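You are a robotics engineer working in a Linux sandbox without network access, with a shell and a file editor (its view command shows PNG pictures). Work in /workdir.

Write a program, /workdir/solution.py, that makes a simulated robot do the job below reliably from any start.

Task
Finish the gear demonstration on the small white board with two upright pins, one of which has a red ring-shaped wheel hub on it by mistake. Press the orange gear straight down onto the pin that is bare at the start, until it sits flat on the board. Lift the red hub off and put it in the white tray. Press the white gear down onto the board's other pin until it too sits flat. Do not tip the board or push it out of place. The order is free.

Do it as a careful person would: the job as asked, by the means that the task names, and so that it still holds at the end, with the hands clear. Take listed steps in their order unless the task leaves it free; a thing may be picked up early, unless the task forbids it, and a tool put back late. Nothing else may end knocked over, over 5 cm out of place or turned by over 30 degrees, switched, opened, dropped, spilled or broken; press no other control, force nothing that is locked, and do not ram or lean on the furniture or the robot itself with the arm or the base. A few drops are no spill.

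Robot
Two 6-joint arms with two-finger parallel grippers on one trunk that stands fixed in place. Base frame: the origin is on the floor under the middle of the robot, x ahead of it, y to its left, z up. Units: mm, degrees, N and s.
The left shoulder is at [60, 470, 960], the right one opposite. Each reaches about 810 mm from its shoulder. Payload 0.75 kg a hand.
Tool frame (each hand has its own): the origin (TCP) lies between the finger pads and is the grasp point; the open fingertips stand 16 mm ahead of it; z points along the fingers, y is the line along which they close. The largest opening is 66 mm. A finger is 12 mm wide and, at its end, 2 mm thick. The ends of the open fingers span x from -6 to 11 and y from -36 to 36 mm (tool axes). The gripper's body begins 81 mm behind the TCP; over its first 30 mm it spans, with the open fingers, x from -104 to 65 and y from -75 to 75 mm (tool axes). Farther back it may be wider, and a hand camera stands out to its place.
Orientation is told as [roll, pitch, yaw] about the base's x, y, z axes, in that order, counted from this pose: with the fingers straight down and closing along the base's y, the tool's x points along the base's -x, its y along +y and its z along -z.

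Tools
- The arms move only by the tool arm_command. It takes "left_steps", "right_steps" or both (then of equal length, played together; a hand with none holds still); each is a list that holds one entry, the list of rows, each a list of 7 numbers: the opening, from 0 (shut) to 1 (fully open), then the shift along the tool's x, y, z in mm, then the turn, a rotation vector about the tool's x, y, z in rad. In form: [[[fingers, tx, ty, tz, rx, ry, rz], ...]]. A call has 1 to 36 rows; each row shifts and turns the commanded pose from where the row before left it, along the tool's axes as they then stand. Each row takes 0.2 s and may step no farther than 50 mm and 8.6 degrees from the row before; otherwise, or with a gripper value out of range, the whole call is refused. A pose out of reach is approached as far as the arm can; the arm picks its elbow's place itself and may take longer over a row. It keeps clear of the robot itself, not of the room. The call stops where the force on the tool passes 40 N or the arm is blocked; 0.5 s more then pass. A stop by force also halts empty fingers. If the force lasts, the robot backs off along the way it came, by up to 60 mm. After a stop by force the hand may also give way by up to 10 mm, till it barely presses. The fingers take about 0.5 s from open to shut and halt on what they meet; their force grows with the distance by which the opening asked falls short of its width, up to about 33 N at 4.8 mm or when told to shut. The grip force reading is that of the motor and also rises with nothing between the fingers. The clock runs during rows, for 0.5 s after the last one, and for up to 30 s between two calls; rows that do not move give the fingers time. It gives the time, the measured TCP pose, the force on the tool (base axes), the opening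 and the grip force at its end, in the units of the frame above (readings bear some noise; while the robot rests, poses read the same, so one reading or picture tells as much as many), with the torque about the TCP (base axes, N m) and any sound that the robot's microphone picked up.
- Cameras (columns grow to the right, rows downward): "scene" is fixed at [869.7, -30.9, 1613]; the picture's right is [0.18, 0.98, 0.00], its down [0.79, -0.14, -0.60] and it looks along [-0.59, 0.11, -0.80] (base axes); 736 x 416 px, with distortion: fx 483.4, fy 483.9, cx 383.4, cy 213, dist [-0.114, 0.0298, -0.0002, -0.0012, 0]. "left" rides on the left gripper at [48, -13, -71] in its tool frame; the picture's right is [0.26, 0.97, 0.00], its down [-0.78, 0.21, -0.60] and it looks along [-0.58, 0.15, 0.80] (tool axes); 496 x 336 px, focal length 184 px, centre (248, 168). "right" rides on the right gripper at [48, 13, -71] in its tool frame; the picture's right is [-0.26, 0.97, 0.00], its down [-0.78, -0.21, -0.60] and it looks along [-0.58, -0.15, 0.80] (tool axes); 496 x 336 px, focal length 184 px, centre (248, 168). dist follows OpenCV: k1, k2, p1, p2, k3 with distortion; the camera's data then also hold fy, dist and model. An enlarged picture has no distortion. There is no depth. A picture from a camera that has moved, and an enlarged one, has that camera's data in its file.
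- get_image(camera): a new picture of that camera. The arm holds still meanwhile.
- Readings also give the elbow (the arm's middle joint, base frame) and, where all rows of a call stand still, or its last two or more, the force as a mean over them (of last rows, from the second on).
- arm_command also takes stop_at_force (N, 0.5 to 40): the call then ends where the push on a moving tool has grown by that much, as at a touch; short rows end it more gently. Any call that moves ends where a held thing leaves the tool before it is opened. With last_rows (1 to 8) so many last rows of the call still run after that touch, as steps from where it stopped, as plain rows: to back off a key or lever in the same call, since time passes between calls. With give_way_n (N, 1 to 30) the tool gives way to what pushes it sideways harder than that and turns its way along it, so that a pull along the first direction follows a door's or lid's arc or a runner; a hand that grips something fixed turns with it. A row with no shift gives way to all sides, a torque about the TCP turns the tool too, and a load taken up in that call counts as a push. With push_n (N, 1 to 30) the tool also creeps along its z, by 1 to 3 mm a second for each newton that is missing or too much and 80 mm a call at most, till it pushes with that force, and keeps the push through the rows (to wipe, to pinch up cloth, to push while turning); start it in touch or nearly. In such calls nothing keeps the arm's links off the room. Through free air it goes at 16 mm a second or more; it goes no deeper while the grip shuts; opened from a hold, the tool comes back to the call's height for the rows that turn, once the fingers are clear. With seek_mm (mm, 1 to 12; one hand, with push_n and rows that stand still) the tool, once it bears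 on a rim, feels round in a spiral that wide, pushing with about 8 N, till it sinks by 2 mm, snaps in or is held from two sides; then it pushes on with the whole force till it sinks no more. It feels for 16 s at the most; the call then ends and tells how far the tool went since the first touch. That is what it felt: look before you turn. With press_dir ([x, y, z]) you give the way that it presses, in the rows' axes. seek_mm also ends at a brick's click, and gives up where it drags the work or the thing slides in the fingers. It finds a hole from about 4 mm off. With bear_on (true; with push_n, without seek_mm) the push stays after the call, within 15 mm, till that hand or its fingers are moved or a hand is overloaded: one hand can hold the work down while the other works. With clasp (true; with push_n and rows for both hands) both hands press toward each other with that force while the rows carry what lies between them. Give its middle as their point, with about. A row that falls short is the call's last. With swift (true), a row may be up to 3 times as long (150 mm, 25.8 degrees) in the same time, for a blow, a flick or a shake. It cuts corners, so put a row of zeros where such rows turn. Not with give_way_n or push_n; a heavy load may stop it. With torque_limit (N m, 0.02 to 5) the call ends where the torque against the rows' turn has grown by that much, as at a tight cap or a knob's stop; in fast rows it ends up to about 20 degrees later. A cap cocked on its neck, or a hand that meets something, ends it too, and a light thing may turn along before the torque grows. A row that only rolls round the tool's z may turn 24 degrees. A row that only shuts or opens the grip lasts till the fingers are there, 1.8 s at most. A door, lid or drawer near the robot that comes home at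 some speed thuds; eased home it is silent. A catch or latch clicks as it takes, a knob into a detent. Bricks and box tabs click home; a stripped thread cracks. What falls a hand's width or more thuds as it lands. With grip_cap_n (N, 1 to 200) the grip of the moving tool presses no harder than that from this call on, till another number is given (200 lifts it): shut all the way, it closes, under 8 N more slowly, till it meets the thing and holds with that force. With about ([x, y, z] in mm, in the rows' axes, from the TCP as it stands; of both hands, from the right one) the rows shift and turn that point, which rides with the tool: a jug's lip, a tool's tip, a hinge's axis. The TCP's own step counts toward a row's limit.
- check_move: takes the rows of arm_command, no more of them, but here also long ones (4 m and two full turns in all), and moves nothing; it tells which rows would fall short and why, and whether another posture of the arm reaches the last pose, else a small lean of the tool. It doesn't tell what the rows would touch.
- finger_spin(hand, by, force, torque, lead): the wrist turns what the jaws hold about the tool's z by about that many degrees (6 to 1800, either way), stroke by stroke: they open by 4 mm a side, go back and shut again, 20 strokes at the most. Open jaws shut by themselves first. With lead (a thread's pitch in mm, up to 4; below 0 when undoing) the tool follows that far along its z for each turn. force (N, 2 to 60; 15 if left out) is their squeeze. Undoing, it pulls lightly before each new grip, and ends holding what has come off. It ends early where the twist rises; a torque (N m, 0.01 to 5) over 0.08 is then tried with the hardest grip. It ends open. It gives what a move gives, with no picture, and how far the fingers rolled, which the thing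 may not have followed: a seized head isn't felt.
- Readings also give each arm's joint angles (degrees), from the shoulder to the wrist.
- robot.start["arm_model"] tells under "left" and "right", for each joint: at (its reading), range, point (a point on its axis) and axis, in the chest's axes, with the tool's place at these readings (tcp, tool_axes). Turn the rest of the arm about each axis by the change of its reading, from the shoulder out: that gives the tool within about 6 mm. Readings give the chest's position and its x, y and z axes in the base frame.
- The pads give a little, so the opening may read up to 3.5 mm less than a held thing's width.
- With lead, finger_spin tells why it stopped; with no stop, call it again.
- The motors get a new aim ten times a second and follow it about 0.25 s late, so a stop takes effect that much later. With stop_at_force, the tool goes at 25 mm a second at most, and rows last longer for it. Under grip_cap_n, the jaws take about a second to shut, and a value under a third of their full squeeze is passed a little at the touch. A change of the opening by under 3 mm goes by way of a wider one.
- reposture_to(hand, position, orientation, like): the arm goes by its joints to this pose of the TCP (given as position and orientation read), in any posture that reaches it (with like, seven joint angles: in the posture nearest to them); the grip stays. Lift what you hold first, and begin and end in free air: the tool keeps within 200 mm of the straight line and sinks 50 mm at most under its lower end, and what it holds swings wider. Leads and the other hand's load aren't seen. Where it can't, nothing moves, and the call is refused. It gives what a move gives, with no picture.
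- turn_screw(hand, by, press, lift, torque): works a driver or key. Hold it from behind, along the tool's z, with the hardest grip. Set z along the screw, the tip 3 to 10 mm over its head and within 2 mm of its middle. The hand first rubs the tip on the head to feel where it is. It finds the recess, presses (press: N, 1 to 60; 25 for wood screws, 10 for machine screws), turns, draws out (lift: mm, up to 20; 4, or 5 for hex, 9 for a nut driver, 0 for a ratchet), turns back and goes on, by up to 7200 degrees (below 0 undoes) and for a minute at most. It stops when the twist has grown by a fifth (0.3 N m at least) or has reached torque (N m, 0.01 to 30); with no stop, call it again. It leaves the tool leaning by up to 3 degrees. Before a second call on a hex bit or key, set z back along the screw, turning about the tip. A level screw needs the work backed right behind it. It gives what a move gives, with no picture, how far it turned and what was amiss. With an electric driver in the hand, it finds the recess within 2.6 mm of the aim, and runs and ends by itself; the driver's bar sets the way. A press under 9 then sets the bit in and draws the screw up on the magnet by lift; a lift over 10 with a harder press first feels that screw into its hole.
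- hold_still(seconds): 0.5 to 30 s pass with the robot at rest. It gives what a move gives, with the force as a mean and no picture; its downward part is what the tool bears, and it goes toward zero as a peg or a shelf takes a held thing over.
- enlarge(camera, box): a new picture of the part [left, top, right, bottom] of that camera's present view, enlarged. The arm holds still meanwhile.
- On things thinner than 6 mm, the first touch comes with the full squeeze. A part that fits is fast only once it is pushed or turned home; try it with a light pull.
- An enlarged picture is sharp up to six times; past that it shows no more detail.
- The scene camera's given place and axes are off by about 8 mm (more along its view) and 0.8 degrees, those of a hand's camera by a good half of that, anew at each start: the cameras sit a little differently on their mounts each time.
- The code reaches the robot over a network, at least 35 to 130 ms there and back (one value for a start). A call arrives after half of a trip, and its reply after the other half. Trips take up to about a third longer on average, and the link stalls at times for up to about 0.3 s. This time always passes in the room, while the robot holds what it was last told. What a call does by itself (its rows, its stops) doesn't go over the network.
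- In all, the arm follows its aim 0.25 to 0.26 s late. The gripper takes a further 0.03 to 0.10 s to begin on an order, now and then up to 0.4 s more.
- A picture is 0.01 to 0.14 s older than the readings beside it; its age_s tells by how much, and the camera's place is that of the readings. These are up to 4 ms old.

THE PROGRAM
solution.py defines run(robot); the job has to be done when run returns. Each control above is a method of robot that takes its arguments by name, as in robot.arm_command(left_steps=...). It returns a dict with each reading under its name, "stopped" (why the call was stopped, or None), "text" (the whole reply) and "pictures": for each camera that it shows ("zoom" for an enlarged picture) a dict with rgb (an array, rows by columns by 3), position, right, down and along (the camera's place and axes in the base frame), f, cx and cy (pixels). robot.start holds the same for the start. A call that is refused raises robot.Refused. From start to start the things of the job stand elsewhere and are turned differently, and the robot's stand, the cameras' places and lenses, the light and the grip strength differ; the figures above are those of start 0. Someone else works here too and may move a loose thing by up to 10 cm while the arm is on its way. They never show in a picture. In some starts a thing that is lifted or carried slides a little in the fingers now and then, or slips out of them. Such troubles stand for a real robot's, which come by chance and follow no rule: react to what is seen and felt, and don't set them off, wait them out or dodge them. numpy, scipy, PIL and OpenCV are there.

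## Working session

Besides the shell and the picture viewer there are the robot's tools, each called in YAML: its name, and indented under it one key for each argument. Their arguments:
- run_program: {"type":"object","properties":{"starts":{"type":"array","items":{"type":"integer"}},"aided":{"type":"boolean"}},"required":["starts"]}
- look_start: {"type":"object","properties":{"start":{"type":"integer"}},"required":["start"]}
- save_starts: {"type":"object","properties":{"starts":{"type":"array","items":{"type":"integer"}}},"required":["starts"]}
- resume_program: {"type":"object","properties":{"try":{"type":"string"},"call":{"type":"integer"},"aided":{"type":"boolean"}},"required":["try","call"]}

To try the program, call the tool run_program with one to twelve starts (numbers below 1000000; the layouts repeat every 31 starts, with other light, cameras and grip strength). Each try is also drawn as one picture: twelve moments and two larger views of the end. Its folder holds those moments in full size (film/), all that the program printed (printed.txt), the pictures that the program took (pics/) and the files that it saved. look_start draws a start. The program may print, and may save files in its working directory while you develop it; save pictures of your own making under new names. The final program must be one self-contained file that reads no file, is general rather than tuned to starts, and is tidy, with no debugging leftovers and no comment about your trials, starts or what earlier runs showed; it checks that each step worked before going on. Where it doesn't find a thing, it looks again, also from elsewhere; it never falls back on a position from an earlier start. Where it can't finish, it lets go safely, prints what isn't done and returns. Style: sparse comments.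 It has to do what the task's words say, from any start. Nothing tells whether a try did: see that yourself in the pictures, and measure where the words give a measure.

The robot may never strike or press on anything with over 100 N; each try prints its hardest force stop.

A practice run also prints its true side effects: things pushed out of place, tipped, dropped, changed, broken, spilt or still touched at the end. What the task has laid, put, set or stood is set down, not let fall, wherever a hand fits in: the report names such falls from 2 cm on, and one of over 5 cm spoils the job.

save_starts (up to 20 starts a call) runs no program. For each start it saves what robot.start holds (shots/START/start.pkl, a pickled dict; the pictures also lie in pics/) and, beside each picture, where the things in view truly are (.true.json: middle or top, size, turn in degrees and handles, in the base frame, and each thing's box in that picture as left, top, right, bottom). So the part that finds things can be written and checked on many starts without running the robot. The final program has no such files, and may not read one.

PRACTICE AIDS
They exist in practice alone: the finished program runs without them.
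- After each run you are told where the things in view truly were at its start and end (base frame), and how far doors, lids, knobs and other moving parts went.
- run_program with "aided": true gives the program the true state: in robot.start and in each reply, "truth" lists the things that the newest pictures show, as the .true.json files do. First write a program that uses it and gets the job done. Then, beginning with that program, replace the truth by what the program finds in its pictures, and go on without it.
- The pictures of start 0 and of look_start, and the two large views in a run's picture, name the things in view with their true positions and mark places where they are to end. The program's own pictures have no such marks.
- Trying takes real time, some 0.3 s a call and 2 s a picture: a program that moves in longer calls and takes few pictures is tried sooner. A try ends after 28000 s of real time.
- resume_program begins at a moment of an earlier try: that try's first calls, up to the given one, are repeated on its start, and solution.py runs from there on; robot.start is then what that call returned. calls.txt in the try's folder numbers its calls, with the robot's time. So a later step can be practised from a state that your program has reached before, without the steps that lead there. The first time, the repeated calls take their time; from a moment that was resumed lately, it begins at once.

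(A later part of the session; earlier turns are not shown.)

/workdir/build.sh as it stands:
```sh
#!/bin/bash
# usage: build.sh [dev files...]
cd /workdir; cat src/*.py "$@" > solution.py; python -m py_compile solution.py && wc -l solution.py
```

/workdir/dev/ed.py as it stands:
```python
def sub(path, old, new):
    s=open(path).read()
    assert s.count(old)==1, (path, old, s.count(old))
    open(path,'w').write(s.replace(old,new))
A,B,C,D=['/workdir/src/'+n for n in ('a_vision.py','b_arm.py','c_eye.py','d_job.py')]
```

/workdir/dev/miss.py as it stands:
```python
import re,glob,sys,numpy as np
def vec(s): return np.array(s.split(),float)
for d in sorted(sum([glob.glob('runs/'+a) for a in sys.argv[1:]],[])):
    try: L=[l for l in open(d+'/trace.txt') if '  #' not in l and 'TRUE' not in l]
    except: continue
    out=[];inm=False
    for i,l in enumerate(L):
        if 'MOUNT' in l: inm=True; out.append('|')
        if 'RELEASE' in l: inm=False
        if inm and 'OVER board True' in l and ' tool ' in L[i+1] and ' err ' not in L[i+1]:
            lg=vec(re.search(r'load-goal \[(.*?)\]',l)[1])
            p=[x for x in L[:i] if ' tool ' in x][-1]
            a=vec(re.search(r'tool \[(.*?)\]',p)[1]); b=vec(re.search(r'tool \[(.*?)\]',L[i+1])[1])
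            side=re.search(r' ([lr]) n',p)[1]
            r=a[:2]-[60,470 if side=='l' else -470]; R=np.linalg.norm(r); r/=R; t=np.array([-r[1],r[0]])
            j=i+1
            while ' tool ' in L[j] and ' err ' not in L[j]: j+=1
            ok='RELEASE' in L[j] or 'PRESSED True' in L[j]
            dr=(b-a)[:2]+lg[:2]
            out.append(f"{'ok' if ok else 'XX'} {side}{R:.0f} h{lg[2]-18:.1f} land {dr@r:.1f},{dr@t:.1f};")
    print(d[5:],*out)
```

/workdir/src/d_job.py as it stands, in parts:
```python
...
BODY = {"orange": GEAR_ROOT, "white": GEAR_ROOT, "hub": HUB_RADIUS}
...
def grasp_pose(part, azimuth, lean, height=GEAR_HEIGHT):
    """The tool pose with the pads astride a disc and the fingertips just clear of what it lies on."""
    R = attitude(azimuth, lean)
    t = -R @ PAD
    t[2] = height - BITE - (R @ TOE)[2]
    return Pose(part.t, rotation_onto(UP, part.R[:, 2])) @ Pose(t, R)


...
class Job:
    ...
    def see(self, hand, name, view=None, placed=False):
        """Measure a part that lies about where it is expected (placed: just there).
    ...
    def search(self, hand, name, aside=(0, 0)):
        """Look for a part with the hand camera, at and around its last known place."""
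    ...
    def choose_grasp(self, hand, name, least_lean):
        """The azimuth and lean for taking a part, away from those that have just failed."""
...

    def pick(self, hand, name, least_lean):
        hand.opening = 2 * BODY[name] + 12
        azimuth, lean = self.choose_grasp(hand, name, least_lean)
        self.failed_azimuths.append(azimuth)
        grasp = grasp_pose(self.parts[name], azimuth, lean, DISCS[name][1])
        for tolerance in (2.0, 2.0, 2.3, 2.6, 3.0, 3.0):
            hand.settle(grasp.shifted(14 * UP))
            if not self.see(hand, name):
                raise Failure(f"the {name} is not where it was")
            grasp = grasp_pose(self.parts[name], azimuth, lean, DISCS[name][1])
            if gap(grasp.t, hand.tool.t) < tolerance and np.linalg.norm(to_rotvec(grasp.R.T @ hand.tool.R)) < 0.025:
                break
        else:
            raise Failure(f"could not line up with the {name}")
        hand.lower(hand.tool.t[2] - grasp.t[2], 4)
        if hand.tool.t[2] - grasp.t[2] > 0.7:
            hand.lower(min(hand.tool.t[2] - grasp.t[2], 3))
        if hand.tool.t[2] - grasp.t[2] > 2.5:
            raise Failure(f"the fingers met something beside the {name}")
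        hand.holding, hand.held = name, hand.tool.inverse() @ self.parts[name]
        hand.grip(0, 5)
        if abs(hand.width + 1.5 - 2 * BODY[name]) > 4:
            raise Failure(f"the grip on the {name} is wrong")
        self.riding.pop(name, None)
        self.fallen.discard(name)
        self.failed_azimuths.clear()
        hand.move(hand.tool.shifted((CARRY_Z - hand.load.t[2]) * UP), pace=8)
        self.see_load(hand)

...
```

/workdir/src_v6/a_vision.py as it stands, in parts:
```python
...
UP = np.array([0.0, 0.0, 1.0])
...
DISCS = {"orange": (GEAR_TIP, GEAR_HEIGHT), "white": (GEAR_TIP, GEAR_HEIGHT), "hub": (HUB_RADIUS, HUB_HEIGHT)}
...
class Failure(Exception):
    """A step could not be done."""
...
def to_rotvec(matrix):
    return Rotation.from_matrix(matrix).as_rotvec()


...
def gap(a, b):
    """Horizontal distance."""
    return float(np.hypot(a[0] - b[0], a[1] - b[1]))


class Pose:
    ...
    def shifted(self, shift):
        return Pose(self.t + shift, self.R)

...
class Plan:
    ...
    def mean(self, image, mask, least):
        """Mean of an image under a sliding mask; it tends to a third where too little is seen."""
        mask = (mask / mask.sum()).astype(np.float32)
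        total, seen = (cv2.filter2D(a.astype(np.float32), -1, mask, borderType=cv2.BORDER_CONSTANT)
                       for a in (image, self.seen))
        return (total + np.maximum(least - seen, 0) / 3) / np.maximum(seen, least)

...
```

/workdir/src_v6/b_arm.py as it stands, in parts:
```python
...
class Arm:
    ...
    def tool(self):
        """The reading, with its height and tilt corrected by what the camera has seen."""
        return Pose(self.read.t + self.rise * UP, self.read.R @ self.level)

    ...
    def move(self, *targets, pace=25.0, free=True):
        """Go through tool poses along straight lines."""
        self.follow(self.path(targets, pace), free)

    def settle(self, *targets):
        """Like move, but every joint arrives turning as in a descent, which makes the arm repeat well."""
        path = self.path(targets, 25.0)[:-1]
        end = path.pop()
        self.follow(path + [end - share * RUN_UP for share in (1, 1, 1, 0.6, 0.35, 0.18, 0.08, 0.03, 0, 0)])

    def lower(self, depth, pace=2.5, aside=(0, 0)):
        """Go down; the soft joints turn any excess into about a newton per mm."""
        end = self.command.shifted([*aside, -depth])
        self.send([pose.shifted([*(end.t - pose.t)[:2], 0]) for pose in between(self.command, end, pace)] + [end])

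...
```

```bash
cd /workdir && python dev/rep.py '036*'; python dev/miss.py '036*'; awk '$1>=135' runs/036_start319/trace.txt | grep -v "TRUE gear (51" | cut -c1-190
```

```text
== 036_start125  190.6  pics 64
   (515,70,0,0)@0.0 [L orange 15] MOUN(514,70,0,0)@38.4 MOUNT@24.6:10looks [L hub 25] PICK(514,69,-1,0)@82.0 [R hub 10] spot@116.9tray [L white 30] MOUN(514,68,-1,0)@179.1 MOUNT@148.4:7looks
   low  cpu 21
== 036_start311  176.8  pics 45
   (515,70,0,0)@0.0 [L orange 15] MOUNT@23.6:3looks [L hub 25] PICK(515,69,-1,0)@64.2 spot@87.5hub [R hub 20] spot@103.2tray [L white 30] MOUN(515,68,-1,0)@163.6 MOUNT@134.4:5looks
   low #10o0.73 #19h0.06 #28w0.75 #29w0.70 #32w0.70 #41w0.75 cpu 34
== 036_start314  170.4  pics 42
   (561,120,0,0)@0.0 [L orange 30] MOUNT@24.1:3looks RELE(561,119,0,0)@38.1 [L hub 25] [R hub 30] spot@90.2tray [L white 30] 114.2 !! FAIL in pick the white is not where it was LET_GO@114.2 spot@123.9white [L white 30] MOUNT@143.0:3looks
   low #26w0.09 #27w0.11 cpu 25
== 036_start319  197.7  pics 64
   (546,170,0,0)@0.0 [L orange 10] MOUNT@27.1:6looks [L hub 20] PICK(543,164,-2,0)@79.0 PICK(542,164,-1,0)@80.7 spot@102.2hub [R hub 30] spot@120.8tray [L white 20] OVERFALSE@159.5 MOUN(541,164,-1,0)@186.6 MOUNT@148.1:8looks RELE(540,165,-1,0)@188.8
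   low #7o0.73 #11o0.74 #26h0.53 #40b0.73 #43b0.49 cpu 35
036_start125 | ok l585 h4.0 land -1.2,-0.2; | ok l624 h5.1 land -0.6,0.4;
036_start311 | ok l582 h4.1 land 0.2,0.6; | ok l621 h3.0 land -1.1,0.0;
036_start314 | ok l580 h4.6 land -0.3,0.2; | ok l629 h-1.2 land -0.9,-0.2;
036_start319 | ok l544 h3.0 land -0.2,0.0; | ok l591 h2.6 land 0.3,-0.1;
 136.2      r n10 tool [ 318.9 -398.5 1092.7] cmd-read [ 0.1 -2.1  7. ] F [10.2  4.   5. ] w 65.7 move err [-1.8   1.72  2.72] [-0.3  0.1 -0.2]
 136.2 LOCATE left white
 136.2 SEARCH left white
 139.0      l n11 tool [544.3 270.6 974.6] cmd-read [ 3.7 -3.4 16.8] F [-20.7   8.3  -6.3] w 65.9 move err [ 2.43  3.73 -3.24] [-0.2  0.2 -0.1]
 139.0   #34 white q 0.96 s 0.14 [551.61 261.12 900.84] yaw 5.3 tilt 0.70 d [ 2.7 -2.8  0.8] 0.4s
 139.0 PICK left white 20
 142.4      l n11 tool [552.9 263.8 936.4] cmd-read [ 1.5 -3.6 10. ] F [ 3.3 -0.7  5.6] w 61.8 settle err [2.46 1.22 0.67] [ 0.3 -0.2  0.1]
 142.4   #35 white q 0.97 s 0.13 [554.15 264.94 899.9 ] yaw 7.1 tilt 0.81 d [ 2.3  2.9 -0.1] 0.5s
 144.6      l n5 tool [553.5 262.6 922.1] cmd-read [ 0.9 -2.4  9.6] F [ 5.3 -1.5  6.5] w 61.8
 144.6        TRUE gear (551.0, 257.0, 905.0, -113.0, 0)
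 146.3      l n5 tool [553.4 262.5 921.7] cmd-read [ 1.  -2.3 10. ] F [ 1.3 -1.3  5.9] w 48.8
 146.3        TRUE gear (553.0, 258.0, 946.0, -112.0, 0)
 148.1      l n6 tool [554.3 262.  962.7] cmd-read [ 2.4 -2.5 36.2] F [-1.7  1.6 -9.2] w 48.8 move err [ 0.9 -0.5  1.6] [ 0.2  0.1 -0.1]
 148.1        TRUE gear (553.0, 257.0, 946.0, -112.0, 0)
 148.1   #36 white q 0.88 s 0.13 [554.77 262.11 940.69] yaw 7.0 tilt 0.11 d [-0.1 -1.7 -0. ] 0.1s
 148.1 MOUNT left
 148.1 THREAD left 63.76366945722895
 148.1        TRUE gear (572.0, 161.0, 947.0, -59.0, 5)
 150.9      l n10 tool [570.5 169.1 959.3] cmd-read [ 3.7 -1.3 17.3] F [-25.7  18.9  -6.7] w 48.8 move err [-2.32 -1.49 -1.8 ] [-0.3  0.1 -0.1]
 150.9   #37 white q 0.88 s 0.18 [570.66 169.15 937.31] yaw 59.8 tilt 0.40 d [-0.2 -0.1  0.1] 0.1s
 150.9   #38 orange q 0.88 s 0.24 [506.63 175.95 908.08] yaw 12.3 tilt 5.19 d [-7.9  1.2  0.1] 0.4s
 150.9   #39 board q 0.78 s 0.22 [542.04 173.17 900.81] yaw -2.8 tilt 0.33 d [0.7 0.4 0.8] 1.3s
 150.9   OVER board True load-goal [ 2.49 -3.   34.26] tilt 5.54 held [ 7.44  0.48 20.69] rise 6.2 [ 0.07 -5.27 -0.8 ]
 150.9 LOCATE left board
 150.9 SEARCH left board
 150.9        TRUE gear (540.0, 171.0, 944.0, -120.0, 4)
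 155.7      l n12 tool [540.9 175.7 965.4] cmd-read [ 2.1 -0.6 34.1] F [ 21.3 -13.3   3. ] w 48.8 move err [0.67 1.21 0.36] [-0.   0.1 -0.1]
 155.7   #40 board q 0.73 s 0.49 [544.01 165.21 904.9 ] yaw -3.1 tilt 3.92 d [ 1.6 -7.9  4.9] 2.5s
 155.7 THREAD left -4.906043658570824
 155.7        TRUE gear (568.0, 166.0, 939.0, -126.0, 2)
 159.5      l n3 tool [569.9 170.4 957.8] cmd-read [ 4.8 -3.5 19.6] F [-25.8  12.7  -6. ] w 48.8 move err [-0.9   2.22 -3.19] [ 0.1  0.1 -0.1]
 159.5   #41 white q 0.87 s 0.26 [570.34 170.93 935.67] yaw -8.3 tilt 0.15 d [ 0.2 -0.1 -0.1] 0.1s
 159.5   #42 orange q 0.90 s 0.34 [513.04 171.2  908.73] yaw 11.7 tilt 0.48 d [-0.2  0.3  0.7] 0.1s
 159.5   #43 board q 0.49 s 0.94 [542.54 169.14 901.2 ] yaw -3.4 tilt 0.32 d [-0.  -0.5  1.2] 1.4s
 159.5   OVER board False load-goal [-0.54  2.86 26.46] tilt 0.34 held [ 7.29  0.48 20.87] rise 0.7 [-2.38 -2.17  0.18]
 159.5 LOCATE left board
 159.5 SEARCH left board
 159.5        TRUE gear (541.0, 165.0, 950.0, -121.0, 2)
 162.8      l n5 tool [542.7 169.8 965.9] cmd-read [ 0.1 -3.  35.2] F [ 23.8 -13.    4.4] w 48.8 move err [ 1.31 -0.57  1.2 ] [ 0.1  0.  -0.4]
 162.8   #44 board q 0.92 s 0.37 [543.11 168.34 899.82] yaw -3.3 tilt 0.94 d [ 0.5 -1.3 -0.2] 0.7s
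 162.8 THREAD left 18.937550875083346
 162.8        TRUE gear (568.0, 161.0, 944.0, -103.0, 1)
 165.2      l n5 tool [569.2 167.2 959.1] cmd-read [ 4.4 -3.8 19.2] F [-23.4  15.1  -5.9] w 48.8 move err [-1.56 -1.03 -2.01] [0.3 0.3 0.1]
 165.2   #45 white q 0.88 s 0.35 [569.43 167.63 937.05] yaw 15.8 tilt 0.29 d [ 0.  0. -0.] 0.1s
 165.2   #46 orange q 1.00 s 0.33 [511.6  173.7  906.08] yaw 11.6 tilt 0.54 d [-1.6  2.5 -1.9] 0.4s
 165.2   #47 board q 1.00 s 0.95 [542.06 172.15 901.12] yaw -3.3 tilt 0.04 d [0.  0.2 1.1] 0.7s
 165.2   OVER board True load-goal [-0.22 -2.89 30.4 ] tilt 0.46 held [ 7.3   0.52 20.92] rise 2.2 [-3.24 -2.26  0.48]
 165.2        TRUE gear (569.0, 163.0, 935.0, -103.0, 0)
 169.1      l n10 tool [570.4 169.5 951.5] cmd-read [ 1.4 -3.  15.3] F [ 7.  -3.4  5.7] w 48.8 settle err [ 0.76 -1.39 -2.61] [-0.1  0.1  0.2]
 169.1   #48 white q 0.86 s 0.32 [570.44 169.59 929.08] yaw 15.8 tilt 0.10 d [ 0.1 -0.  -0.1] 0.1s
 169.1   #49 orange q 0.97 s 0.31 [512.06 173.58 907.18] yaw 11.6 tilt 0.21 d [-0.1 -0.3 -0.8] 0.1s
 169.1   #50 board q 1.00 s 0.95 [542.19 172.07 900.83] yaw -3.2 tilt 0.08 d [0.  0.2 0.8] 0.7s
 169.1   OVER board True load-goal [ 0.47 -0.88 21.25] tilt 0.18 held [ 7.26  0.53 20.99] rise 2.4 [-3.24 -2.4   0.48]
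 169.1        TRUE gear (568.0, 163.0, 935.0, -103.0, 1)
 172.9      l n10 tool [568.8 169.5 952.2] cmd-read [ 2.7 -2.  13.8] F [ 4.5 -3.1  6.2] w 48.8 settle err [-0.81 -1.39  0.79] [-0.   0.2 -0. ]
 172.9   #51 white q 0.84 s 0.32 [569.34 169.89 929.71] yaw 15.8 tilt 0.21 d [ 0. -0. -0.] 0.1s
 172.9   #52 orange q 0.91 s 0.30 [512.24 173.43 907.6 ] yaw 11.7 tilt 0.14 d [ 0.1 -0.3 -0.4] 0.1s
 172.9   #53 board q 0.98 s 0.95 [542.28 171.84 900.83] yaw -3.3 tilt 0.07 d [0.  0.2 0.8] 0.7s
 172.9   OVER board True load-goal [-0.8  -0.42 21.36] tilt 0.29 held [ 7.25  0.53 21.01] rise 2.1 [-3.14 -2.47  0.45]
 172.9        TRUE gear (570.0, 164.0, 936.0, -103.0, 0)
 176.6      l n10 tool [570.9 170.6 952.4] cmd-read [ 0.9 -2.7 13.5] F [ 6.7 -2.5  6.7] w 48.8 settle err [ 1.22 -0.14  0.94] [ 0.3 -0.   0. ]
 176.6   #54 white q 0.88 s 0.35 [571.11 170.84 930.11] yaw 15.6 tilt 0.24 d [-0.1  0.   0.1] 0.1s
 176.6   #55 orange q 1.00 s 0.30 [512.28 173.39 906.9 ] yaw 11.7 tilt 0.15 d [ 0.  -0.2 -1.1] 0.1s
 176.6   #56 board q 1.00 s 0.95 [542.34 171.99 900.97] yaw -3.3 tilt 0.05 d [0.  0.3 1. ] 0.6s
 176.6   OVER board True load-goal [ 0.86  0.54 22.34] tilt 0.33 held [ 7.3   0.51 20.9 ] rise 2.3 [-3.22 -2.53  0.48]
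 176.6        TRUE gear (568.0, 164.0, 934.0, -103.0, 0)
 180.3      l n10 tool [569.2 169.9 950.7] cmd-read [ 2.3 -1.9 14.7] F [ 7.  -5.1  6.7] w 48.8 settle err [-0.64 -0.81 -0.65] [ 0.2 -0.1 -0.1]
 180.3   #57 white q 0.86 s 0.32 [569.64 170.43 928.49] yaw 15.6 tilt 0.24 d [ 0.1 -0.  -0.1] 0.1s
 180.3   #58 orange q 0.94 s 0.30 [512.35 173.64 907.25] yaw 11.7 tilt 0.21 d [-0.  -0.  -0.8] 0.1s
 180.3   #59 board q 1.00 s 0.95 [542.44 172.31 900.89] yaw -3.3 tilt 0.06 d [0.  0.3 0.9] 0.7s
 180.3   OVER board True load-goal [-0.65 -0.26 20.5 ] tilt 0.39 held [ 7.26  0.53 21.  ] rise 2.3 [-3.33 -2.62  0.52]
 180.3        TRUE gear (568.0, 164.0, 934.0, -102.0, 1)
 184.1      l n10 tool [569.7 170.4 950.9] cmd-read [ 2.1 -1.9 14.8] F [ 4.3 -1.4  5.5] w 48.8 settle err [-0.16 -0.58 -0.53] [-0.3  0.1  0.3]
 184.1   #60 white q 0.83 s 0.33 [569.99 170.84 928.6 ] yaw 16.0 tilt 0.33 d [-0.1 -0.   0.1] 0.1s
 184.1   #61 orange q 0.95 s 0.29 [512.43 173.71 907.15] yaw 11.6 tilt 0.17 d [-0.  -0.3 -0.8] 0.1s
 184.1   #62 board q 1.00 s 0.95 [542.49 172.1  900.98] yaw -3.3 tilt 0.09 d [0.  0.2 1. ] 0.7s
 184.1   OVER board True load-goal [-0.38  0.29 20.57] tilt 0.41 held [ 7.29  0.52 20.93] rise 2.3 [-3.24 -2.69  0.49]
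 184.1        TRUE gear (569.0, 163.0, 928.0, -103.0, 1)
 186.6      l n5 tool [570.3 169.9 944.8] cmd-read [ 1.7 -1.1 13.4] F [ 2.7 -2.   6.5] w 48.8
 186.6        TRUE gear (567.0, 164.0, 913.0, -103.0, 1)
 186.6        TRUE gear board (541.0, 164.0, 913.0, -1.0, 0)
 188.8      l n8 tool [569.  170.2 929.9] cmd-read [ 2.8 -0.8 12.2] F [-9.5  6.1  2.8] w 48.8
 188.8   PRESSED True [-1.1  -0.21 -0.3 ]
 188.8 RELEASE left
 188.8        TRUE gear (509.0, 165.0, 912.0, 163.0, 0)
 188.8        TRUE gear (567.0, 164.0, 914.0, -103.0, 1)
 188.8        TRUE gear board (540.0, 165.0, 913.0, -1.0, 0)
 189.5      l n1 tool [568.8 170.8 931.1] cmd-read [ 3.7 -2.9 19.8] F [-13.6   8.7  -2. ] w 48.8
 189.5        TRUE gear (568.0, 163.0, 912.0, -103.0, 0)
 191.1      l n4 tool [569.2 169.4 931.5] cmd-read [ 3.3 -1.5 19.4] F [-1.2  0.7  1.4] w 56.8
 191.1        TRUE gear (509.0, 165.0, 912.0, 163.0, 0)
 192.7      l n5 tool [569.5 168.6 958.8] cmd-read [ 2.5 -1.2 41.8] F [-1.3  1.7 -9. ] w 56.8 move err [ 0.3 -0.8  5.3] [-0.3  0.1  0.1]
 192.7 CHECK left white
 194.2      l n5 tool [ 508.7  194.3 1033.1] cmd-read [ 0.5  0.  36.4] F [-2.3  1.4 -9.9] w 65.7 move err [-1.56  2.37 -0.44] [-0.1 -0.3 -0.1]
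 194.2   #63 board q 0.89 s 0.08 [539.44 163.33 902.92] yaw -5.1 tilt 1.90 d [-3.  -8.8  2.9] 0.8s
 194.2   #64 white q 0.90 s 0.52 [566.38 164.64 907.54] yaw 13.8 tilt 0.42 d [ 0.7 -0.3 -0.5] 0.1s
 194.2   in_place white True [-0.37 -0.53 -0.46] yaw 18.9 tilt 0.42
 194.2   in_place white True [-0.37 -0.53 -0.46] yaw 18.9 tilt 0.42
 194.2 REVIEW
 197.7      l n9 tool [ 320.1  401.7 1090.9] cmd-read [-1.2 -0.6 11.4] F [13.8 -3.9  6.4] w 65.7 move err [-0.6   1.68  0.93] [ 0.4  0.6 -0.4]
```

```bash
cd /workdir && awk '$1>=55 && $1<=104' runs/036_start319/trace.txt | grep -v "TRUE gear (5[15]" | cut -c1-190
```

```text
  55.4      l n10 tool [516.9 174.1 949.7] cmd-read [ 1.4 -3.  11.1] F [-1.9  1.4  2.7] w 47.9 settle err [ 0.51 -0.    0.1 ] [ 0.  -0.1 -0.1]
  55.4   #17 orange q 0.80 s 0.17 [516.71 174.95 929.33] yaw 12.0 tilt 0.20 d [ 0.  -0.   0.1] 1.5s
  55.4   #18 board q 0.93 s 0.07 [546.3  172.63 900.33] yaw -2.9 tilt 0.06 d [0.2 0.  0.3] 0.7s
  55.4   OVER board True load-goal [ 0.36  0.83 21.03] tilt 0.18 held [ 3.94  0.7  19.91] rise -0.1 [-4.3  -1.11  0.71]
  59.4      l n5 tool [516.4 173.4 943. ] cmd-read [ 1.4 -2.4  9.5] F [ 5.4 -4.   7. ] w 47.9
  61.5      l n8 tool [516.8 173.4 927.1] cmd-read [ 1.2 -2.4  9.2] F [ 6.7 -4.3 10.8] w 47.9
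  61.5   PRESSED True [ 0.27 -0.08 -1.24]
  61.5 RELEASE left
  62.3      l n1 tool [516.7 173.4 927.3] cmd-read [ 3.2 -3.  16.5] F [-17.9  10.6  -4.1] w 47.9
  63.8      l n4 tool [516.4 173.4 927.4] cmd-read [ 3.5 -3.  16.4] F [-17.7  10.4  -2.9] w 57.0
  65.4      l n5 tool [517.4 172.8 950.8] cmd-read [ 2.5 -1.9 37.8] F [-3.7  2.  -9.4] w 57.0 move err [ 1.  -0.6  1.4] [-0.  -0.2 -0.1]
  65.4 CHECK left orange
  67.2      l n6 tool [ 512.2  192.8 1032.8] cmd-read [ 0.5  2.8 37.4] F [-3.   1.  -9.9] w 65.6 move err [-1.82  0.49 -0.75] [ 0.1 -0.   0.2]
  67.2   #19 board q 0.88 s 0.08 [544.23 172.2  899.86] yaw -4.0 tilt 0.41 d [-2.  -0.4 -0.1] 0.8s
  67.2   #20 orange q 0.91 s 0.24 [514.53 174.71 906.83] yaw 11.0 tilt 0.91 d [-1.   0.4 -1.2] 0.1s
  67.2   in_place orange True [-0.73  0.27 -1.17] yaw 15.0 tilt 0.91
  67.2   in_place orange True [-0.73  0.27 -1.17] yaw 15.0 tilt 0.91
  67.2 BRING hub
  67.2 LOCATE left hub
  67.2 SEARCH left hub
  69.8      l n4 tool [558.  176.2 975.4] cmd-read [ 2.6 -1.4 12.8] F [ 0.7 -1.   6.2] w 65.6 move err [ 0.79  1.12 -1.33] [ 0.3  0.1 -0.3]
  69.8   #21 hub q 0.93 s 0.16 [576.7  171.69 906.11] yaw -4.3 tilt 1.07 d [ 3.5  6.1 -1.9] 0.2s
  69.8 PICK left hub 20
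  73.0      l n11 tool [575.1 170.2 947.1] cmd-read [ 1.1 -3.1 11.6] F [ 3.7 -2.   6.5] w 65.6 settle err [ 0.72 -1.46  1.36] [-0.2 -0.2 -0. ]
  73.0   #22 hub q 0.92 s 0.12 [576.45 172.28 907.89] yaw -4.5 tilt 0.27 d [ 0.8  1.4 -0.1] 0.1s
  76.0      l n10 tool [574.2 170.9 944. ] cmd-read [ 2.4 -1.8 13.7] F [ 5.  -4.   6.9] w 65.6 settle err [-1.04 -1.97 -1.73] [-0.1  0.4  0.2]
  76.0   #23 hub q 0.98 s 0.12 [576.08 171.91 908.04] yaw -4.8 tilt 0.11 d [-0.5 -0.2  0. ] 0.1s
  77.8      l n5 tool [575.  170.4 934.2] cmd-read [ 1.6 -1.3 11.2] F [ 5.5 -3.2  6.8] w 65.6
  79.0      l n3 tool [573.7 170.8 929. ] cmd-read [ 2.9 -1.7 13.9] F [ 7.1 -3.6  6.4] w 65.7
  79.0        TRUE wheel hub (574.0, 165.0, 914.0, -1.0, 1)
  79.0        TRUE gear board (543.0, 164.0, 913.0, -2.0, 0)
  80.7      l n5 tool [574.7 170.5 928.6] cmd-read [ 1.9 -1.4 14.3] F [-5.6  3.3  3.2] w 51.0
  80.7        TRUE wheel hub (574.0, 164.0, 946.0, -1.0, 1)
  80.7        TRUE gear board (542.0, 164.0, 913.0, -1.0, 0)
  82.3      l n5 tool [574.2 169.6 961. ] cmd-read [ 2.7 -1.1 44.5] F [-2.3  0.8 -9. ] w 51.2 move err [-0.5  -0.9   1.01] [ 0.   0.1 -0.3]
  82.3        TRUE wheel hub (574.0, 164.0, 947.0, -1.0, 1)
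  82.3   #24 hub q 0.94 s 0.13 [575.76 169.61 941.2 ] yaw -4.5 tilt 0.87 d [-1.  -1.3  1. ] 0.1s
  82.3 SET_DOWN left [426.61  54.89 900.  ] yaw 0.0 tilt 0.00
  82.3        TRUE wheel hub (426.0, 49.0, 945.0, -22.0, 0)
  85.3      l n11 tool [427.8  54.7 961. ] cmd-read [-1.5 -1.5 32.4] F [ 16.9 -16.9   1.5] w 51.2 move err [ 2.39 -1.23  2.  ] [-0.3 -0.   0.1]
  85.3   #25 hub q 0.89 s 0.12 [429.1   54.1  940.62] yaw -24.6 tilt 0.52 d [ 0. -0. -0.] 0.1s
  85.3        TRUE wheel hub (422.0, 49.0, 909.0, -23.0, 1)
  87.5      l n7 tool [423.8  55.4 925. ] cmd-read [ 1.8 -2.9 11. ] F [-1.5  3.6  2.9] w 51.2 move err [-1.6  -0.51 -1.02] [-0.1  0.1  0. ]
  87.5        TRUE wheel hub (422.0, 49.0, 906.0, -23.0, 1)
  88.9      l n4 tool [424.4  55.1 922.3] cmd-read [ 1.2 -2.6  7.7] F [ 7.8 -8.  13.3] w 51.2
  88.9        TRUE wheel hub (422.0, 49.0, 906.0, -23.0, 0)
  90.0      l n3 tool [424.4  55.2 922.2] cmd-read [ 1.2 -2.7  4.6] F [ 6.9 -7.4 15.8] w 51.2
  90.0 RELEASE left
  90.8      l n1 tool [424.3  55.3 922.3] cmd-read [ 1.5 -3.6 15.6] F [-3.2  3.2  1.2] w 51.2
  90.8        TRUE wheel hub (422.0, 49.0, 905.0, -23.0, 0)
  92.2      l n4 tool [422.7  54.4 922.5] cmd-read [ 3.1 -2.7 15.4] F [-3.   0.1  1.2] w 59.1
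  93.8      l n5 tool [421.2  56.2 947.1] cmd-read [ 4.  -5.5 36.2] F [-1.1  1.8 -9.1] w 59.1 move err [-1.5  1.8  2.6] [ 0.1 -0.1 -0. ]
  95.5      l n6 tool [ 410.1   72.  1044.1] cmd-read [-0.5  2.5 34.2] F [-3.2  1.9 -9.3] w 65.9 move err [ 1.32 -0.74  0.68] [ 0.1 -0.1  0.3]
  98.2      l n10 tool [ 318.   397.8 1086.9] cmd-read [-0.1  4.2 12.5] F [11.2 -4.6  5.3] w 65.9 move err [-2.7  -2.22 -3.05] [ 0.4 -0.   0.1]
  98.2 LOCATE right hub
  98.2 SEARCH right hub
  98.2        TRUE wheel hub (475.0, 32.0, 905.0, -15.0, 0)
 102.2      r n17 tool [414.7  28.5 968. ] cmd-read [ 0.2  4.3 15.7] F [-12.  -16.1  -3. ] w 66.0 move err [ 5.64 -1.87 -5.5 ] [-0.2  0.   0.1]
 102.2 calibrate right True [0.37 0.61 5.13]
 102.2   #26 hub q 0.53 s 7.91 [396.7   21.73 927.77] yaw -14.6 tilt 49.22 d [-28.9 -32.4  27.8] 1.8s
 102.2   spot hub True [465.63  23.13 900.  ] yaw 0.0 tilt 0.00 [0.95 0.33 0.3  0.3  0.23]
```

```bash
cd /workdir && cat > dev/bite.py <<'E'
import re,glob,sys,numpy as np
def vec(s): return np.array(s.replace(',',' ').split(),float)
rows=[]
for d in sorted(sum([glob.glob('runs/'+a) for a in sys.argv[1:]],[])):
    try: L=open(d+'/trace.txt').read().split('\n')
    except: continue
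    board=None; first=True
    for i,l in enumerate(L):
        if 'TRUE gear board' in l: board=vec(re.search(r'\((.*?)\)',l)[1])
        m=re.search(r'PICK (\w+) (\w+) (\d+)',l)
        if not m or board is None: continue
        name=m[2]; tgt=None; zs=[]; b0=board; b=board; ok=False
        for x in L[i+1:i+60]:
            if 'TRUE gear board' in x: b=vec(re.search(r'\((.*?)\)',x)[1])
            if 'FAIL' in x: break
            t=re.search(r'tool \[(.*?)\]',x)
            if not t: continue
            z=vec(t[1])[2]
            if 'settle err' in x: tgt=z-vec(re.search(r'settle err \[(.*?)\]',x)[1])[2]-14; zs=[]
            elif 'move err' in x: ok=True; break
            else: zs.append(z)
        if ok and tgt:
            onb=name=='hub' and tgt>928 and first
            if name=='hub': first=False
            rows.append((onb,name,d[5:],np.round(np.array(zs)-tgt,1),np.round(b-b0)[[0,1,3]]))
for r in sorted([r for r in rows if r[0]],key=lambda r:r[3][-2]): print(*r[2:])
z=np.array([r[3][-2] for r in rows]); z1=np.array([r[3][0] for r in rows]); n=np.array([len(r[3]) for r in rows])
print(len(z),'final',np.percentile(z,[0,5,25,50,75,95,100]),'first',np.percentile(z1,[0,5,25,50,75,95,100]),'two',(n==3).mean())
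E
python dev/bite.py '02[4-9]*' '03[5-9]*'
```

```text
036_start314 [ 2.5 -3.  -3.8] [0. 0. 0.]
036_start319 [ 2.5 -2.7 -3.1] [-4. -6. -1.]
035_start104 [ 1.  -2.1 -2. ] [0. 0. 0.]
024_start122 [ 1.  -1.8 -2.1] [0. 0. 0.]
026_start200 [-1.6 -2.7] [0. 0. 0.]
035_start317 [ 1.1 -0.8 -1.1] [0. 0. 0.]
036_start125 [ 3.  -0.8 -1.6] [ 0. -1. -1.]
035_start311 [-0.6 -0.9] [0. 0. 0.]
024_start125 [ 0.9 -0.5 -0.7] [0. 0. 0.]
035_start215 [ 1.2 -0.3 -0.7] [ 0. -1. -1.]
035_start319 [ 2.2  0.1 -0.3] [0. 0. 0.]
024_start127 [ 0.2 -0.2] [ 0. -1.  0.]
024_start129 [ 1.8  0.3 -0.1] [ 0. -1. -1.]
024_start128 [ 0.4 -0. ] [0. 0. 0.]
024_start126 [0.5 0.2] [-1. -2. -1.]
026_start211 [0.5 0.3] [ 0. -1. -1.]
035_start113 [ 0.6 -0.6] [0. 0. 0.]
035_start35 [ 1.   0.6 -0.9] [1. 0. 0.]
036_start311 [3.8 1.  0.5] [ 0. -1. -1.]
035_start308 [ 3.1  1.4 -0.1] [ 0. -2. -1.]
100 final [-3.1   -1.805 -0.7   -0.3    0.225  0.6    1.4  ] first [-1.6   -1.115  0.075  0.85   1.8    3.1    4.8  ] two 0.56
```

```bash
cd /workdir && python - <<'E'
exec(open('/workdir/dev/ed.py').read())
sub(D,'''    def pick(self, hand, name, least_lean):
        hand.opening = 2 * BODY[name] + 12
        azimuth, lean = self.choose_grasp(hand, name, least_lean)
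        self.failed_azimuths.append(azimuth)
        grasp = grasp_pose(self.parts[name], azimuth, lean, DISCS[name][1])
        for tolerance in (2.0, 2.0, 2.3, 2.6, 3.0, 3.0):
            hand.settle(grasp.shifted(14 * UP))
            if not self.see(hand, name):
                raise Failure(f"the {name} is not where it was")
            grasp = grasp_pose(self.parts[name], azimuth, lean, DISCS[name][1])
            if gap(grasp.t, hand.tool.t) < tolerance and np.linalg.norm(to_rotvec(grasp.R.T @ hand.tool.R)) < 0.025:
                break
        else:
            raise Failure(f"could not line up with the {name}")
        hand.lower(hand.tool.t[2] - grasp.t[2], 4)
        if hand.tool.t[2] - grasp.t[2] > 0.7:
            hand.lower(min(hand.tool.t[2] - grasp.t[2], 3))
        if hand.tool.t[2] - grasp.t[2] > 2.5:
            raise Failure(f"the fingers met something beside the {name}")
        hand.holding,''','''    def straddle(self, hand, name, azimuth, lean):
        """Steer the open fingers down astride a part."""
        grasp = grasp_pose(self.parts[name], azimuth, lean, DISCS[name][1])
        for tolerance in (2.0, 2.0, 2.0, 2.3, 2.6, 3.0, 3.0):
            hand.settle(grasp.shifted(14 * UP))
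            if not self.see(hand, name):
                raise Failure(f"the {name} is not where it was")
            grasp = grasp_pose(self.parts[name], azimuth, lean, DISCS[name][1])
            if gap(grasp.t, hand.tool.t) > tolerance or np.linalg.norm(to_rotvec(grasp.R.T @ hand.tool.R)) > 0.025:
                continue
            hand.lower(hand.tool.t[2] - grasp.t[2], 4)
            if hand.tool.t[2] - grasp.t[2] > 0.7:
                hand.lower(min(hand.tool.t[2] - grasp.t[2], 3))
            if hand.tool.t[2] - grasp.t[2] > 2.5:
                raise Failure(f"the fingers met something beside the {name}")
            # Fingertips that are down on the board would drag it along as they shut.
            if name not in self.riding or grasp.t[2] - hand.tool.t[2] < tolerance:
                return
            hand.move(hand.tool.shifted(14 * UP), pace=6)
        raise Failure(f"could not line up with the {name}")

    def pick(self, hand, name, least_lean):
        hand.opening = 2 * BODY[name] + 12
        azimuth, lean = self.choose_grasp(hand, name, least_lean)
        self.failed_azimuths.append(azimuth)
        self.straddle(hand, name, azimuth, lean)
        hand.holding,''')
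E
./build.sh dev/hooks.py; awk 'length>119' src/*.py
```

```text
1451 solution.py
```

run_program:
  starts: [319,314,104,122]
  aided: true

```text
start 319: the program ran to its end; ended at 195 s after 123 calls; force stops 0; side effects: none; picture: runs/037_start319/film.png
truly, at the start (base frame, mm): bored gear middle [391.0, 66.0, 904.0], turned 146.0 degrees; first gear pin top [516.0, 170.0, 908.0], turned -90.0 degrees; wheel hub middle [574.0, 166.0, 913.0], turned 0.0 degrees; white sorting tray top [536.0, -70.0, 903.0], turned 0.0 degrees; bored gear middle [552.0, 259.0, 904.0], turned -112.0 degrees; second gear pin top [574.0, 170.0, 908.0], turned -90.0 degrees; gear board middle [546.0, 170.0, 913.0], turned 0.0 degrees; glue stick middle [590.0, 450.0, 948.0], turned 0.0 degrees; sorting tray middle [536.0, -70.0, 911.0], turned 0.0 degrees; second island drawer middle [436.0, 351.0, 784.0], slid to 0.0 (shut 0.0, open 312.0); hex driver middle [690.0, 470.0, 910.0], turned 80.0 degrees; third island drawer middle [436.0, -233.0, 784.0], slid to 0.0 (shut 0.0, open 312.0); printed cube middle [716.0, 120.0, 914.0], turned 25.0 degrees; second pull-out board middle [478.0, 351.0, 681.0], slid to 0.0 (shut 0.0, open 300.0); test dowel middle [790.0, 450.0, 985.0], turned 0.0 degrees
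truly, at the end (base frame, mm): bored gear middle [512.0, 169.0, 912.0], turned 163.0 degrees; first gear pin top [513.0, 168.0, 908.0], turned -92.0 degrees; wheel hub middle [534.0, -72.0, 908.0], turned -39.0 degrees; white sorting tray top [536.0, -70.0, 903.0], turned 0.0 degrees; bored gear middle [570.0, 166.0, 912.0], turned -103.0 degrees; second gear pin top [571.0, 166.0, 908.0], turned -92.0 degrees; glue stick middle [590.0, 450.0, 948.0], turned 0.0 degrees; white printer model dial middle [615.0, -475.0, 940.0], turned to -0.0 degrees (shut 0.0, open 60.0); gear board middle [543.0, 167.0, 913.0], turned -2.0 degrees; third island drawer middle [436.0, -233.0, 784.0], slid to 0.0 (shut 0.0, open 312.0); hex driver middle [690.0, 470.0, 910.0], turned 80.0 degrees; white printer bed carriage middle [673.0, -625.0, 1021.0], slid to -0.0 (shut -50.0, open 30.0); white printer build plate middle [673.0, -625.0, 1057.0], turned -90.0 degrees; white printer gantry middle [658.0, -625.0, 1232.0], slid to -0.0 (shut -100.0, open 10.0); sorting tray middle [536.0, -70.0, 911.0], turned 0.0 degrees
truly, parts that move: second island drawer slides from 0 (shut) to 312 (open) mm: 0 at the start, 0 to 0 on the way, 0 at the end; third island drawer slides from 0 (shut) to 312 (open) mm: 0 at the start, 0 to 0 on the way, 0 at the end; second pull-out board slides from 0 (shut) to 300 (open) mm: 0 at the start, 0 to 0 on the way, 0 at the end; white printer model dial turns from 0 (shut) to 60 (open) degrees: -0 at the start, -0 to -0 on the way, -0 at the end; white printer bed carriage slides from -50 (shut) to 30 (open) mm: -0 at the start, -0 to -0 on the way, -0 at the end; white printer gantry slides from -100 (shut) to 10 (open) mm: -0 at the start, -0 to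 -0 on the way, -0 at the end; wheel hub rib slides from 0 (shut) to 2 (open) mm: -0 at the start, -0 to -0 on the way, -0 at the end; third pull-out board slides from 0 (shut) to 300 (open) mm: 0 at the start, 0 to 0 on the way, 0 at the end
Done: both gears sit on their pins and the hub is in the tray.

start 314: the program ran to its end; ended at 140 s after 95 calls; force stops 0; side effects: none; picture: runs/037_start314/film.png
truly, at the start (base frame, mm): bored gear middle [504.0, 6.0, 904.0], turned 53.0 degrees; first gear pin top [531.0, 120.0, 908.0], turned -90.0 degrees; wheel hub middle [589.0, 116.0, 913.0], turned 0.0 degrees; white sorting tray top [551.0, -120.0, 903.0], turned 0.0 degrees; bored gear middle [453.0, 255.0, 904.0], turned -49.0 degrees; second gear pin top [589.0, 120.0, 908.0], turned -90.0 degrees; sorting tray middle [551.0, -120.0, 911.0], turned 0.0 degrees; gear board middle [561.0, 120.0, 913.0], turned 0.0 degrees; second island drawer middle [486.0, 301.0, 784.0], slid to 0.0 (shut 0.0, open 312.0); third island drawer middle [486.0, -283.0, 784.0], slid to 0.0 (shut 0.0, open 312.0); glue stick middle [640.0, 400.0, 948.0], turned 0.0 degrees
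truly, at the end (base frame, mm): bored gear middle [531.0, 119.0, 912.0], turned 64.0 degrees; first gear pin top [531.0, 120.0, 908.0], turned -90.0 degrees; wheel hub middle [557.0, -122.0, 908.0], turned -30.0 degrees; white sorting tray top [551.0, -120.0, 903.0], turned 0.0 degrees; bored gear middle [589.0, 119.0, 912.0], turned -46.0 degrees; second gear pin top [589.0, 119.0, 908.0], turned -90.0 degrees; glue stick middle [640.0, 400.0, 948.0], turned 0.0 degrees; third island drawer middle [486.0, -283.0, 784.0], slid to 0.0 (shut 0.0, open 312.0); second island drawer middle [486.0, 301.0, 784.0], slid to 0.0 (shut 0.0, open 312.0); sorting tray middle [551.0, -120.0, 911.0], turned 0.0 degrees; gear board middle [561.0, 119.0, 913.0], turned 0.0 degrees; hex driver middle [740.0, 420.0, 910.0], turned 80.0 degrees
truly, parts that move: second island drawer slides from 0 (shut) to 312 (open) mm: 0 at the start, 0 to 0 on the way, 0 at the end; third island drawer slides from 0 (shut) to 312 (open) mm: 0 at the start, 0 to 0 on the way, 0 at the end; second pull-out board slides from 0 (shut) to 300 (open) mm: 0 at the start, 0 to 0 on the way, 0 at the end; wheel hub rib slides from 0 (shut) to 2 (open) mm: -0 at the start, -0 to -0 on the way, -0 at the end; third pull-out board slides from 0 (shut) to 300 (open) mm: 0 at the start, 0 to 0 on the way, 0 at the end
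Done: both gears sit on their pins and the hub is in the tray.

start 104: the program ran to its end; ended at 160 s after 104 calls; force stops 0; side effects: none; picture: runs/037_start104/film.png
truly, at the start (base frame, mm): bored gear middle [397.0, -66.0, 904.0], turned 161.0 degrees; first gear pin top [452.0, 70.0, 908.0], turned -90.0 degrees; wheel hub middle [510.0, 66.0, 913.0], turned 0.0 degrees; white sorting tray top [472.0, -170.0, 903.0], turned 0.0 degrees; bored gear middle [444.0, 179.0, 904.0], turned -99.0 degrees; second gear pin top [510.0, 70.0, 908.0], turned -90.0 degrees; sorting tray middle [472.0, -170.0, 911.0], turned 0.0 degrees; gear board middle [482.0, 70.0, 913.0], turned 0.0 degrees; second island drawer middle [536.0, 251.0, 784.0], slid to 0.0 (shut 0.0, open 312.0); printed cube middle [652.0, 20.0, 914.0], turned 25.0 degrees
truly, at the end (base frame, mm): bored gear middle [451.0, 68.0, 912.0], turned 177.0 degrees; first gear pin top [452.0, 69.0, 908.0], turned -90.0 degrees; wheel hub middle [469.0, -171.0, 908.0], turned -30.0 degrees; white sorting tray top [472.0, -170.0, 903.0], turned 0.0 degrees; bored gear middle [509.0, 68.0, 912.0], turned -92.0 degrees; second gear pin top [510.0, 69.0, 908.0], turned -90.0 degrees; sorting tray middle [472.0, -170.0, 911.0], turned 0.0 degrees; third island drawer middle [536.0, -333.0, 784.0], slid to 0.0 (shut 0.0, open 312.0); glue stick middle [690.0, 350.0, 948.0], turned 0.0 degrees; second island drawer middle [536.0, 251.0, 784.0], slid to 0.0 (shut 0.0, open 312.0); gear board middle [482.0, 69.0, 913.0], turned 0.0 degrees
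truly, parts that move: second island drawer slides from 0 (shut) to 312 (open) mm: 0 at the start, 0 to 0 on the way, 0 at the end; third island drawer slides from 0 (shut) to 312 (open) mm: 0 at the start, 0 to 0 on the way, 0 at the end; second pull-out board slides from 0 (shut) to 300 (open) mm: 0 at the start, 0 to 0 on the way, 0 at the end; wheel hub rib slides from 0 (shut) to 2 (open) mm: -0 at the start, -0 to -0 on the way, -0 at the end; third pull-out board slides from 0 (shut) to 300 (open) mm: 0 at the start, 0 to 0 on the way, 0 at the end
Done: both gears sit on their pins and the hub is in the tray.

start 122: the program ran to its end; ended at 224 s after 139 calls; force stops 0; side effects: none; picture: runs/037_start122/film.png
truly, at the start (base frame, mm): bored gear middle [469.0, 0.0, 904.0], turned -29.0 degrees; first gear pin top [495.0, 120.0, 908.0], turned -90.0 degrees; wheel hub middle [553.0, 116.0, 913.0], turned 0.0 degrees; white sorting tray top [515.0, -120.0, 903.0], turned 0.0 degrees; bored gear middle [533.0, 208.0, 904.0], turned -69.0 degrees; second gear pin top [553.0, 120.0, 908.0], turned -90.0 degrees; white printer bed carriage middle [673.0, -675.0, 1021.0], slid to -0.0 (shut -50.0, open 30.0); white printer build plate middle [673.0, -675.0, 1057.0], turned -90.0 degrees; gear board middle [525.0, 120.0, 913.0], turned 0.0 degrees; white printer gantry middle [658.0, -675.0, 1232.0], slid to -0.0 (shut -100.0, open 10.0); white printer print head middle [655.0, -675.0, 1249.0], slid to 0.0 (shut -90.0, open 90.0); white printer print button middle [555.0, -945.0, 939.0], slid to -0.0 (shut 0.0, open 3.0); second island drawer middle [436.0, 301.0, 784.0], slid to 0.0 (shut 0.0, open 312.0); glue stick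 middle [590.0, 400.0, 948.0], turned 0.0 degrees; sorting tray middle [515.0, -120.0, 911.0], turned 0.0 degrees
truly, at the end (base frame, mm): bored gear middle [495.0, 117.0, 912.0], turned -22.0 degrees; first gear pin top [495.0, 118.0, 908.0], turned -91.0 degrees; wheel hub middle [514.0, -121.0, 908.0], turned -15.0 degrees; white sorting tray top [515.0, -120.0, 903.0], turned 0.0 degrees; bored gear middle [554.0, 116.0, 912.0], turned -74.0 degrees; second gear pin top [553.0, 117.0, 908.0], turned -91.0 degrees; glue stick middle [590.0, 400.0, 948.0], turned 0.0 degrees; second island drawer middle [436.0, 301.0, 784.0], slid to 0.0 (shut 0.0, open 312.0); third island drawer middle [436.0, -283.0, 784.0], slid to 0.0 (shut 0.0, open 312.0); white printer model dial middle [615.0, -525.0, 940.0], turned to -0.0 degrees (shut 0.0, open 60.0); sorting tray middle [515.0, -120.0, 911.0], turned 0.0 degrees; gear board middle [525.0, 117.0, 913.0], turned -1.0 degrees; hex driver middle [690.0, 420.0, 910.0], turned 80.0 degrees
truly, parts that move: white printer bed carriage slides from -50 (shut) to 30 (open) mm: -0 at the start, -0 to -0 on the way, -0 at the end; white printer gantry slides from -100 (shut) to 10 (open) mm: -0 at the start, -0 to -0 on the way, -0 at the end; white printer print head slides from -90 (shut) to 90 (open) mm: 0 at the start, 0 to 0 on the way, 0 at the end; white printer print button slides from 0 (shut) to 3 (open) mm: -0 at the start, -0 to -0 on the way, -0 at the end; second island drawer slides from 0 (shut) to 312 (open) mm: 0 at the start, 0 to 0 on the way, 0 at the end; third island drawer slides from 0 (shut) to 312 (open) mm: 0 at the start, 0 to 0 on the way, 0 at the end; wheel hub rib slides from 0 (shut)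 to 2 (open) mm: -0 at the start, -0 to -0 on the way, -0 at the end; white printer model dial turns from 0 (shut) to 60 (open) degrees: -0 at the start, -0 to -0 on the way, -0 at the end
Done: both gears sit on their pins and the hub is in the tray.
```

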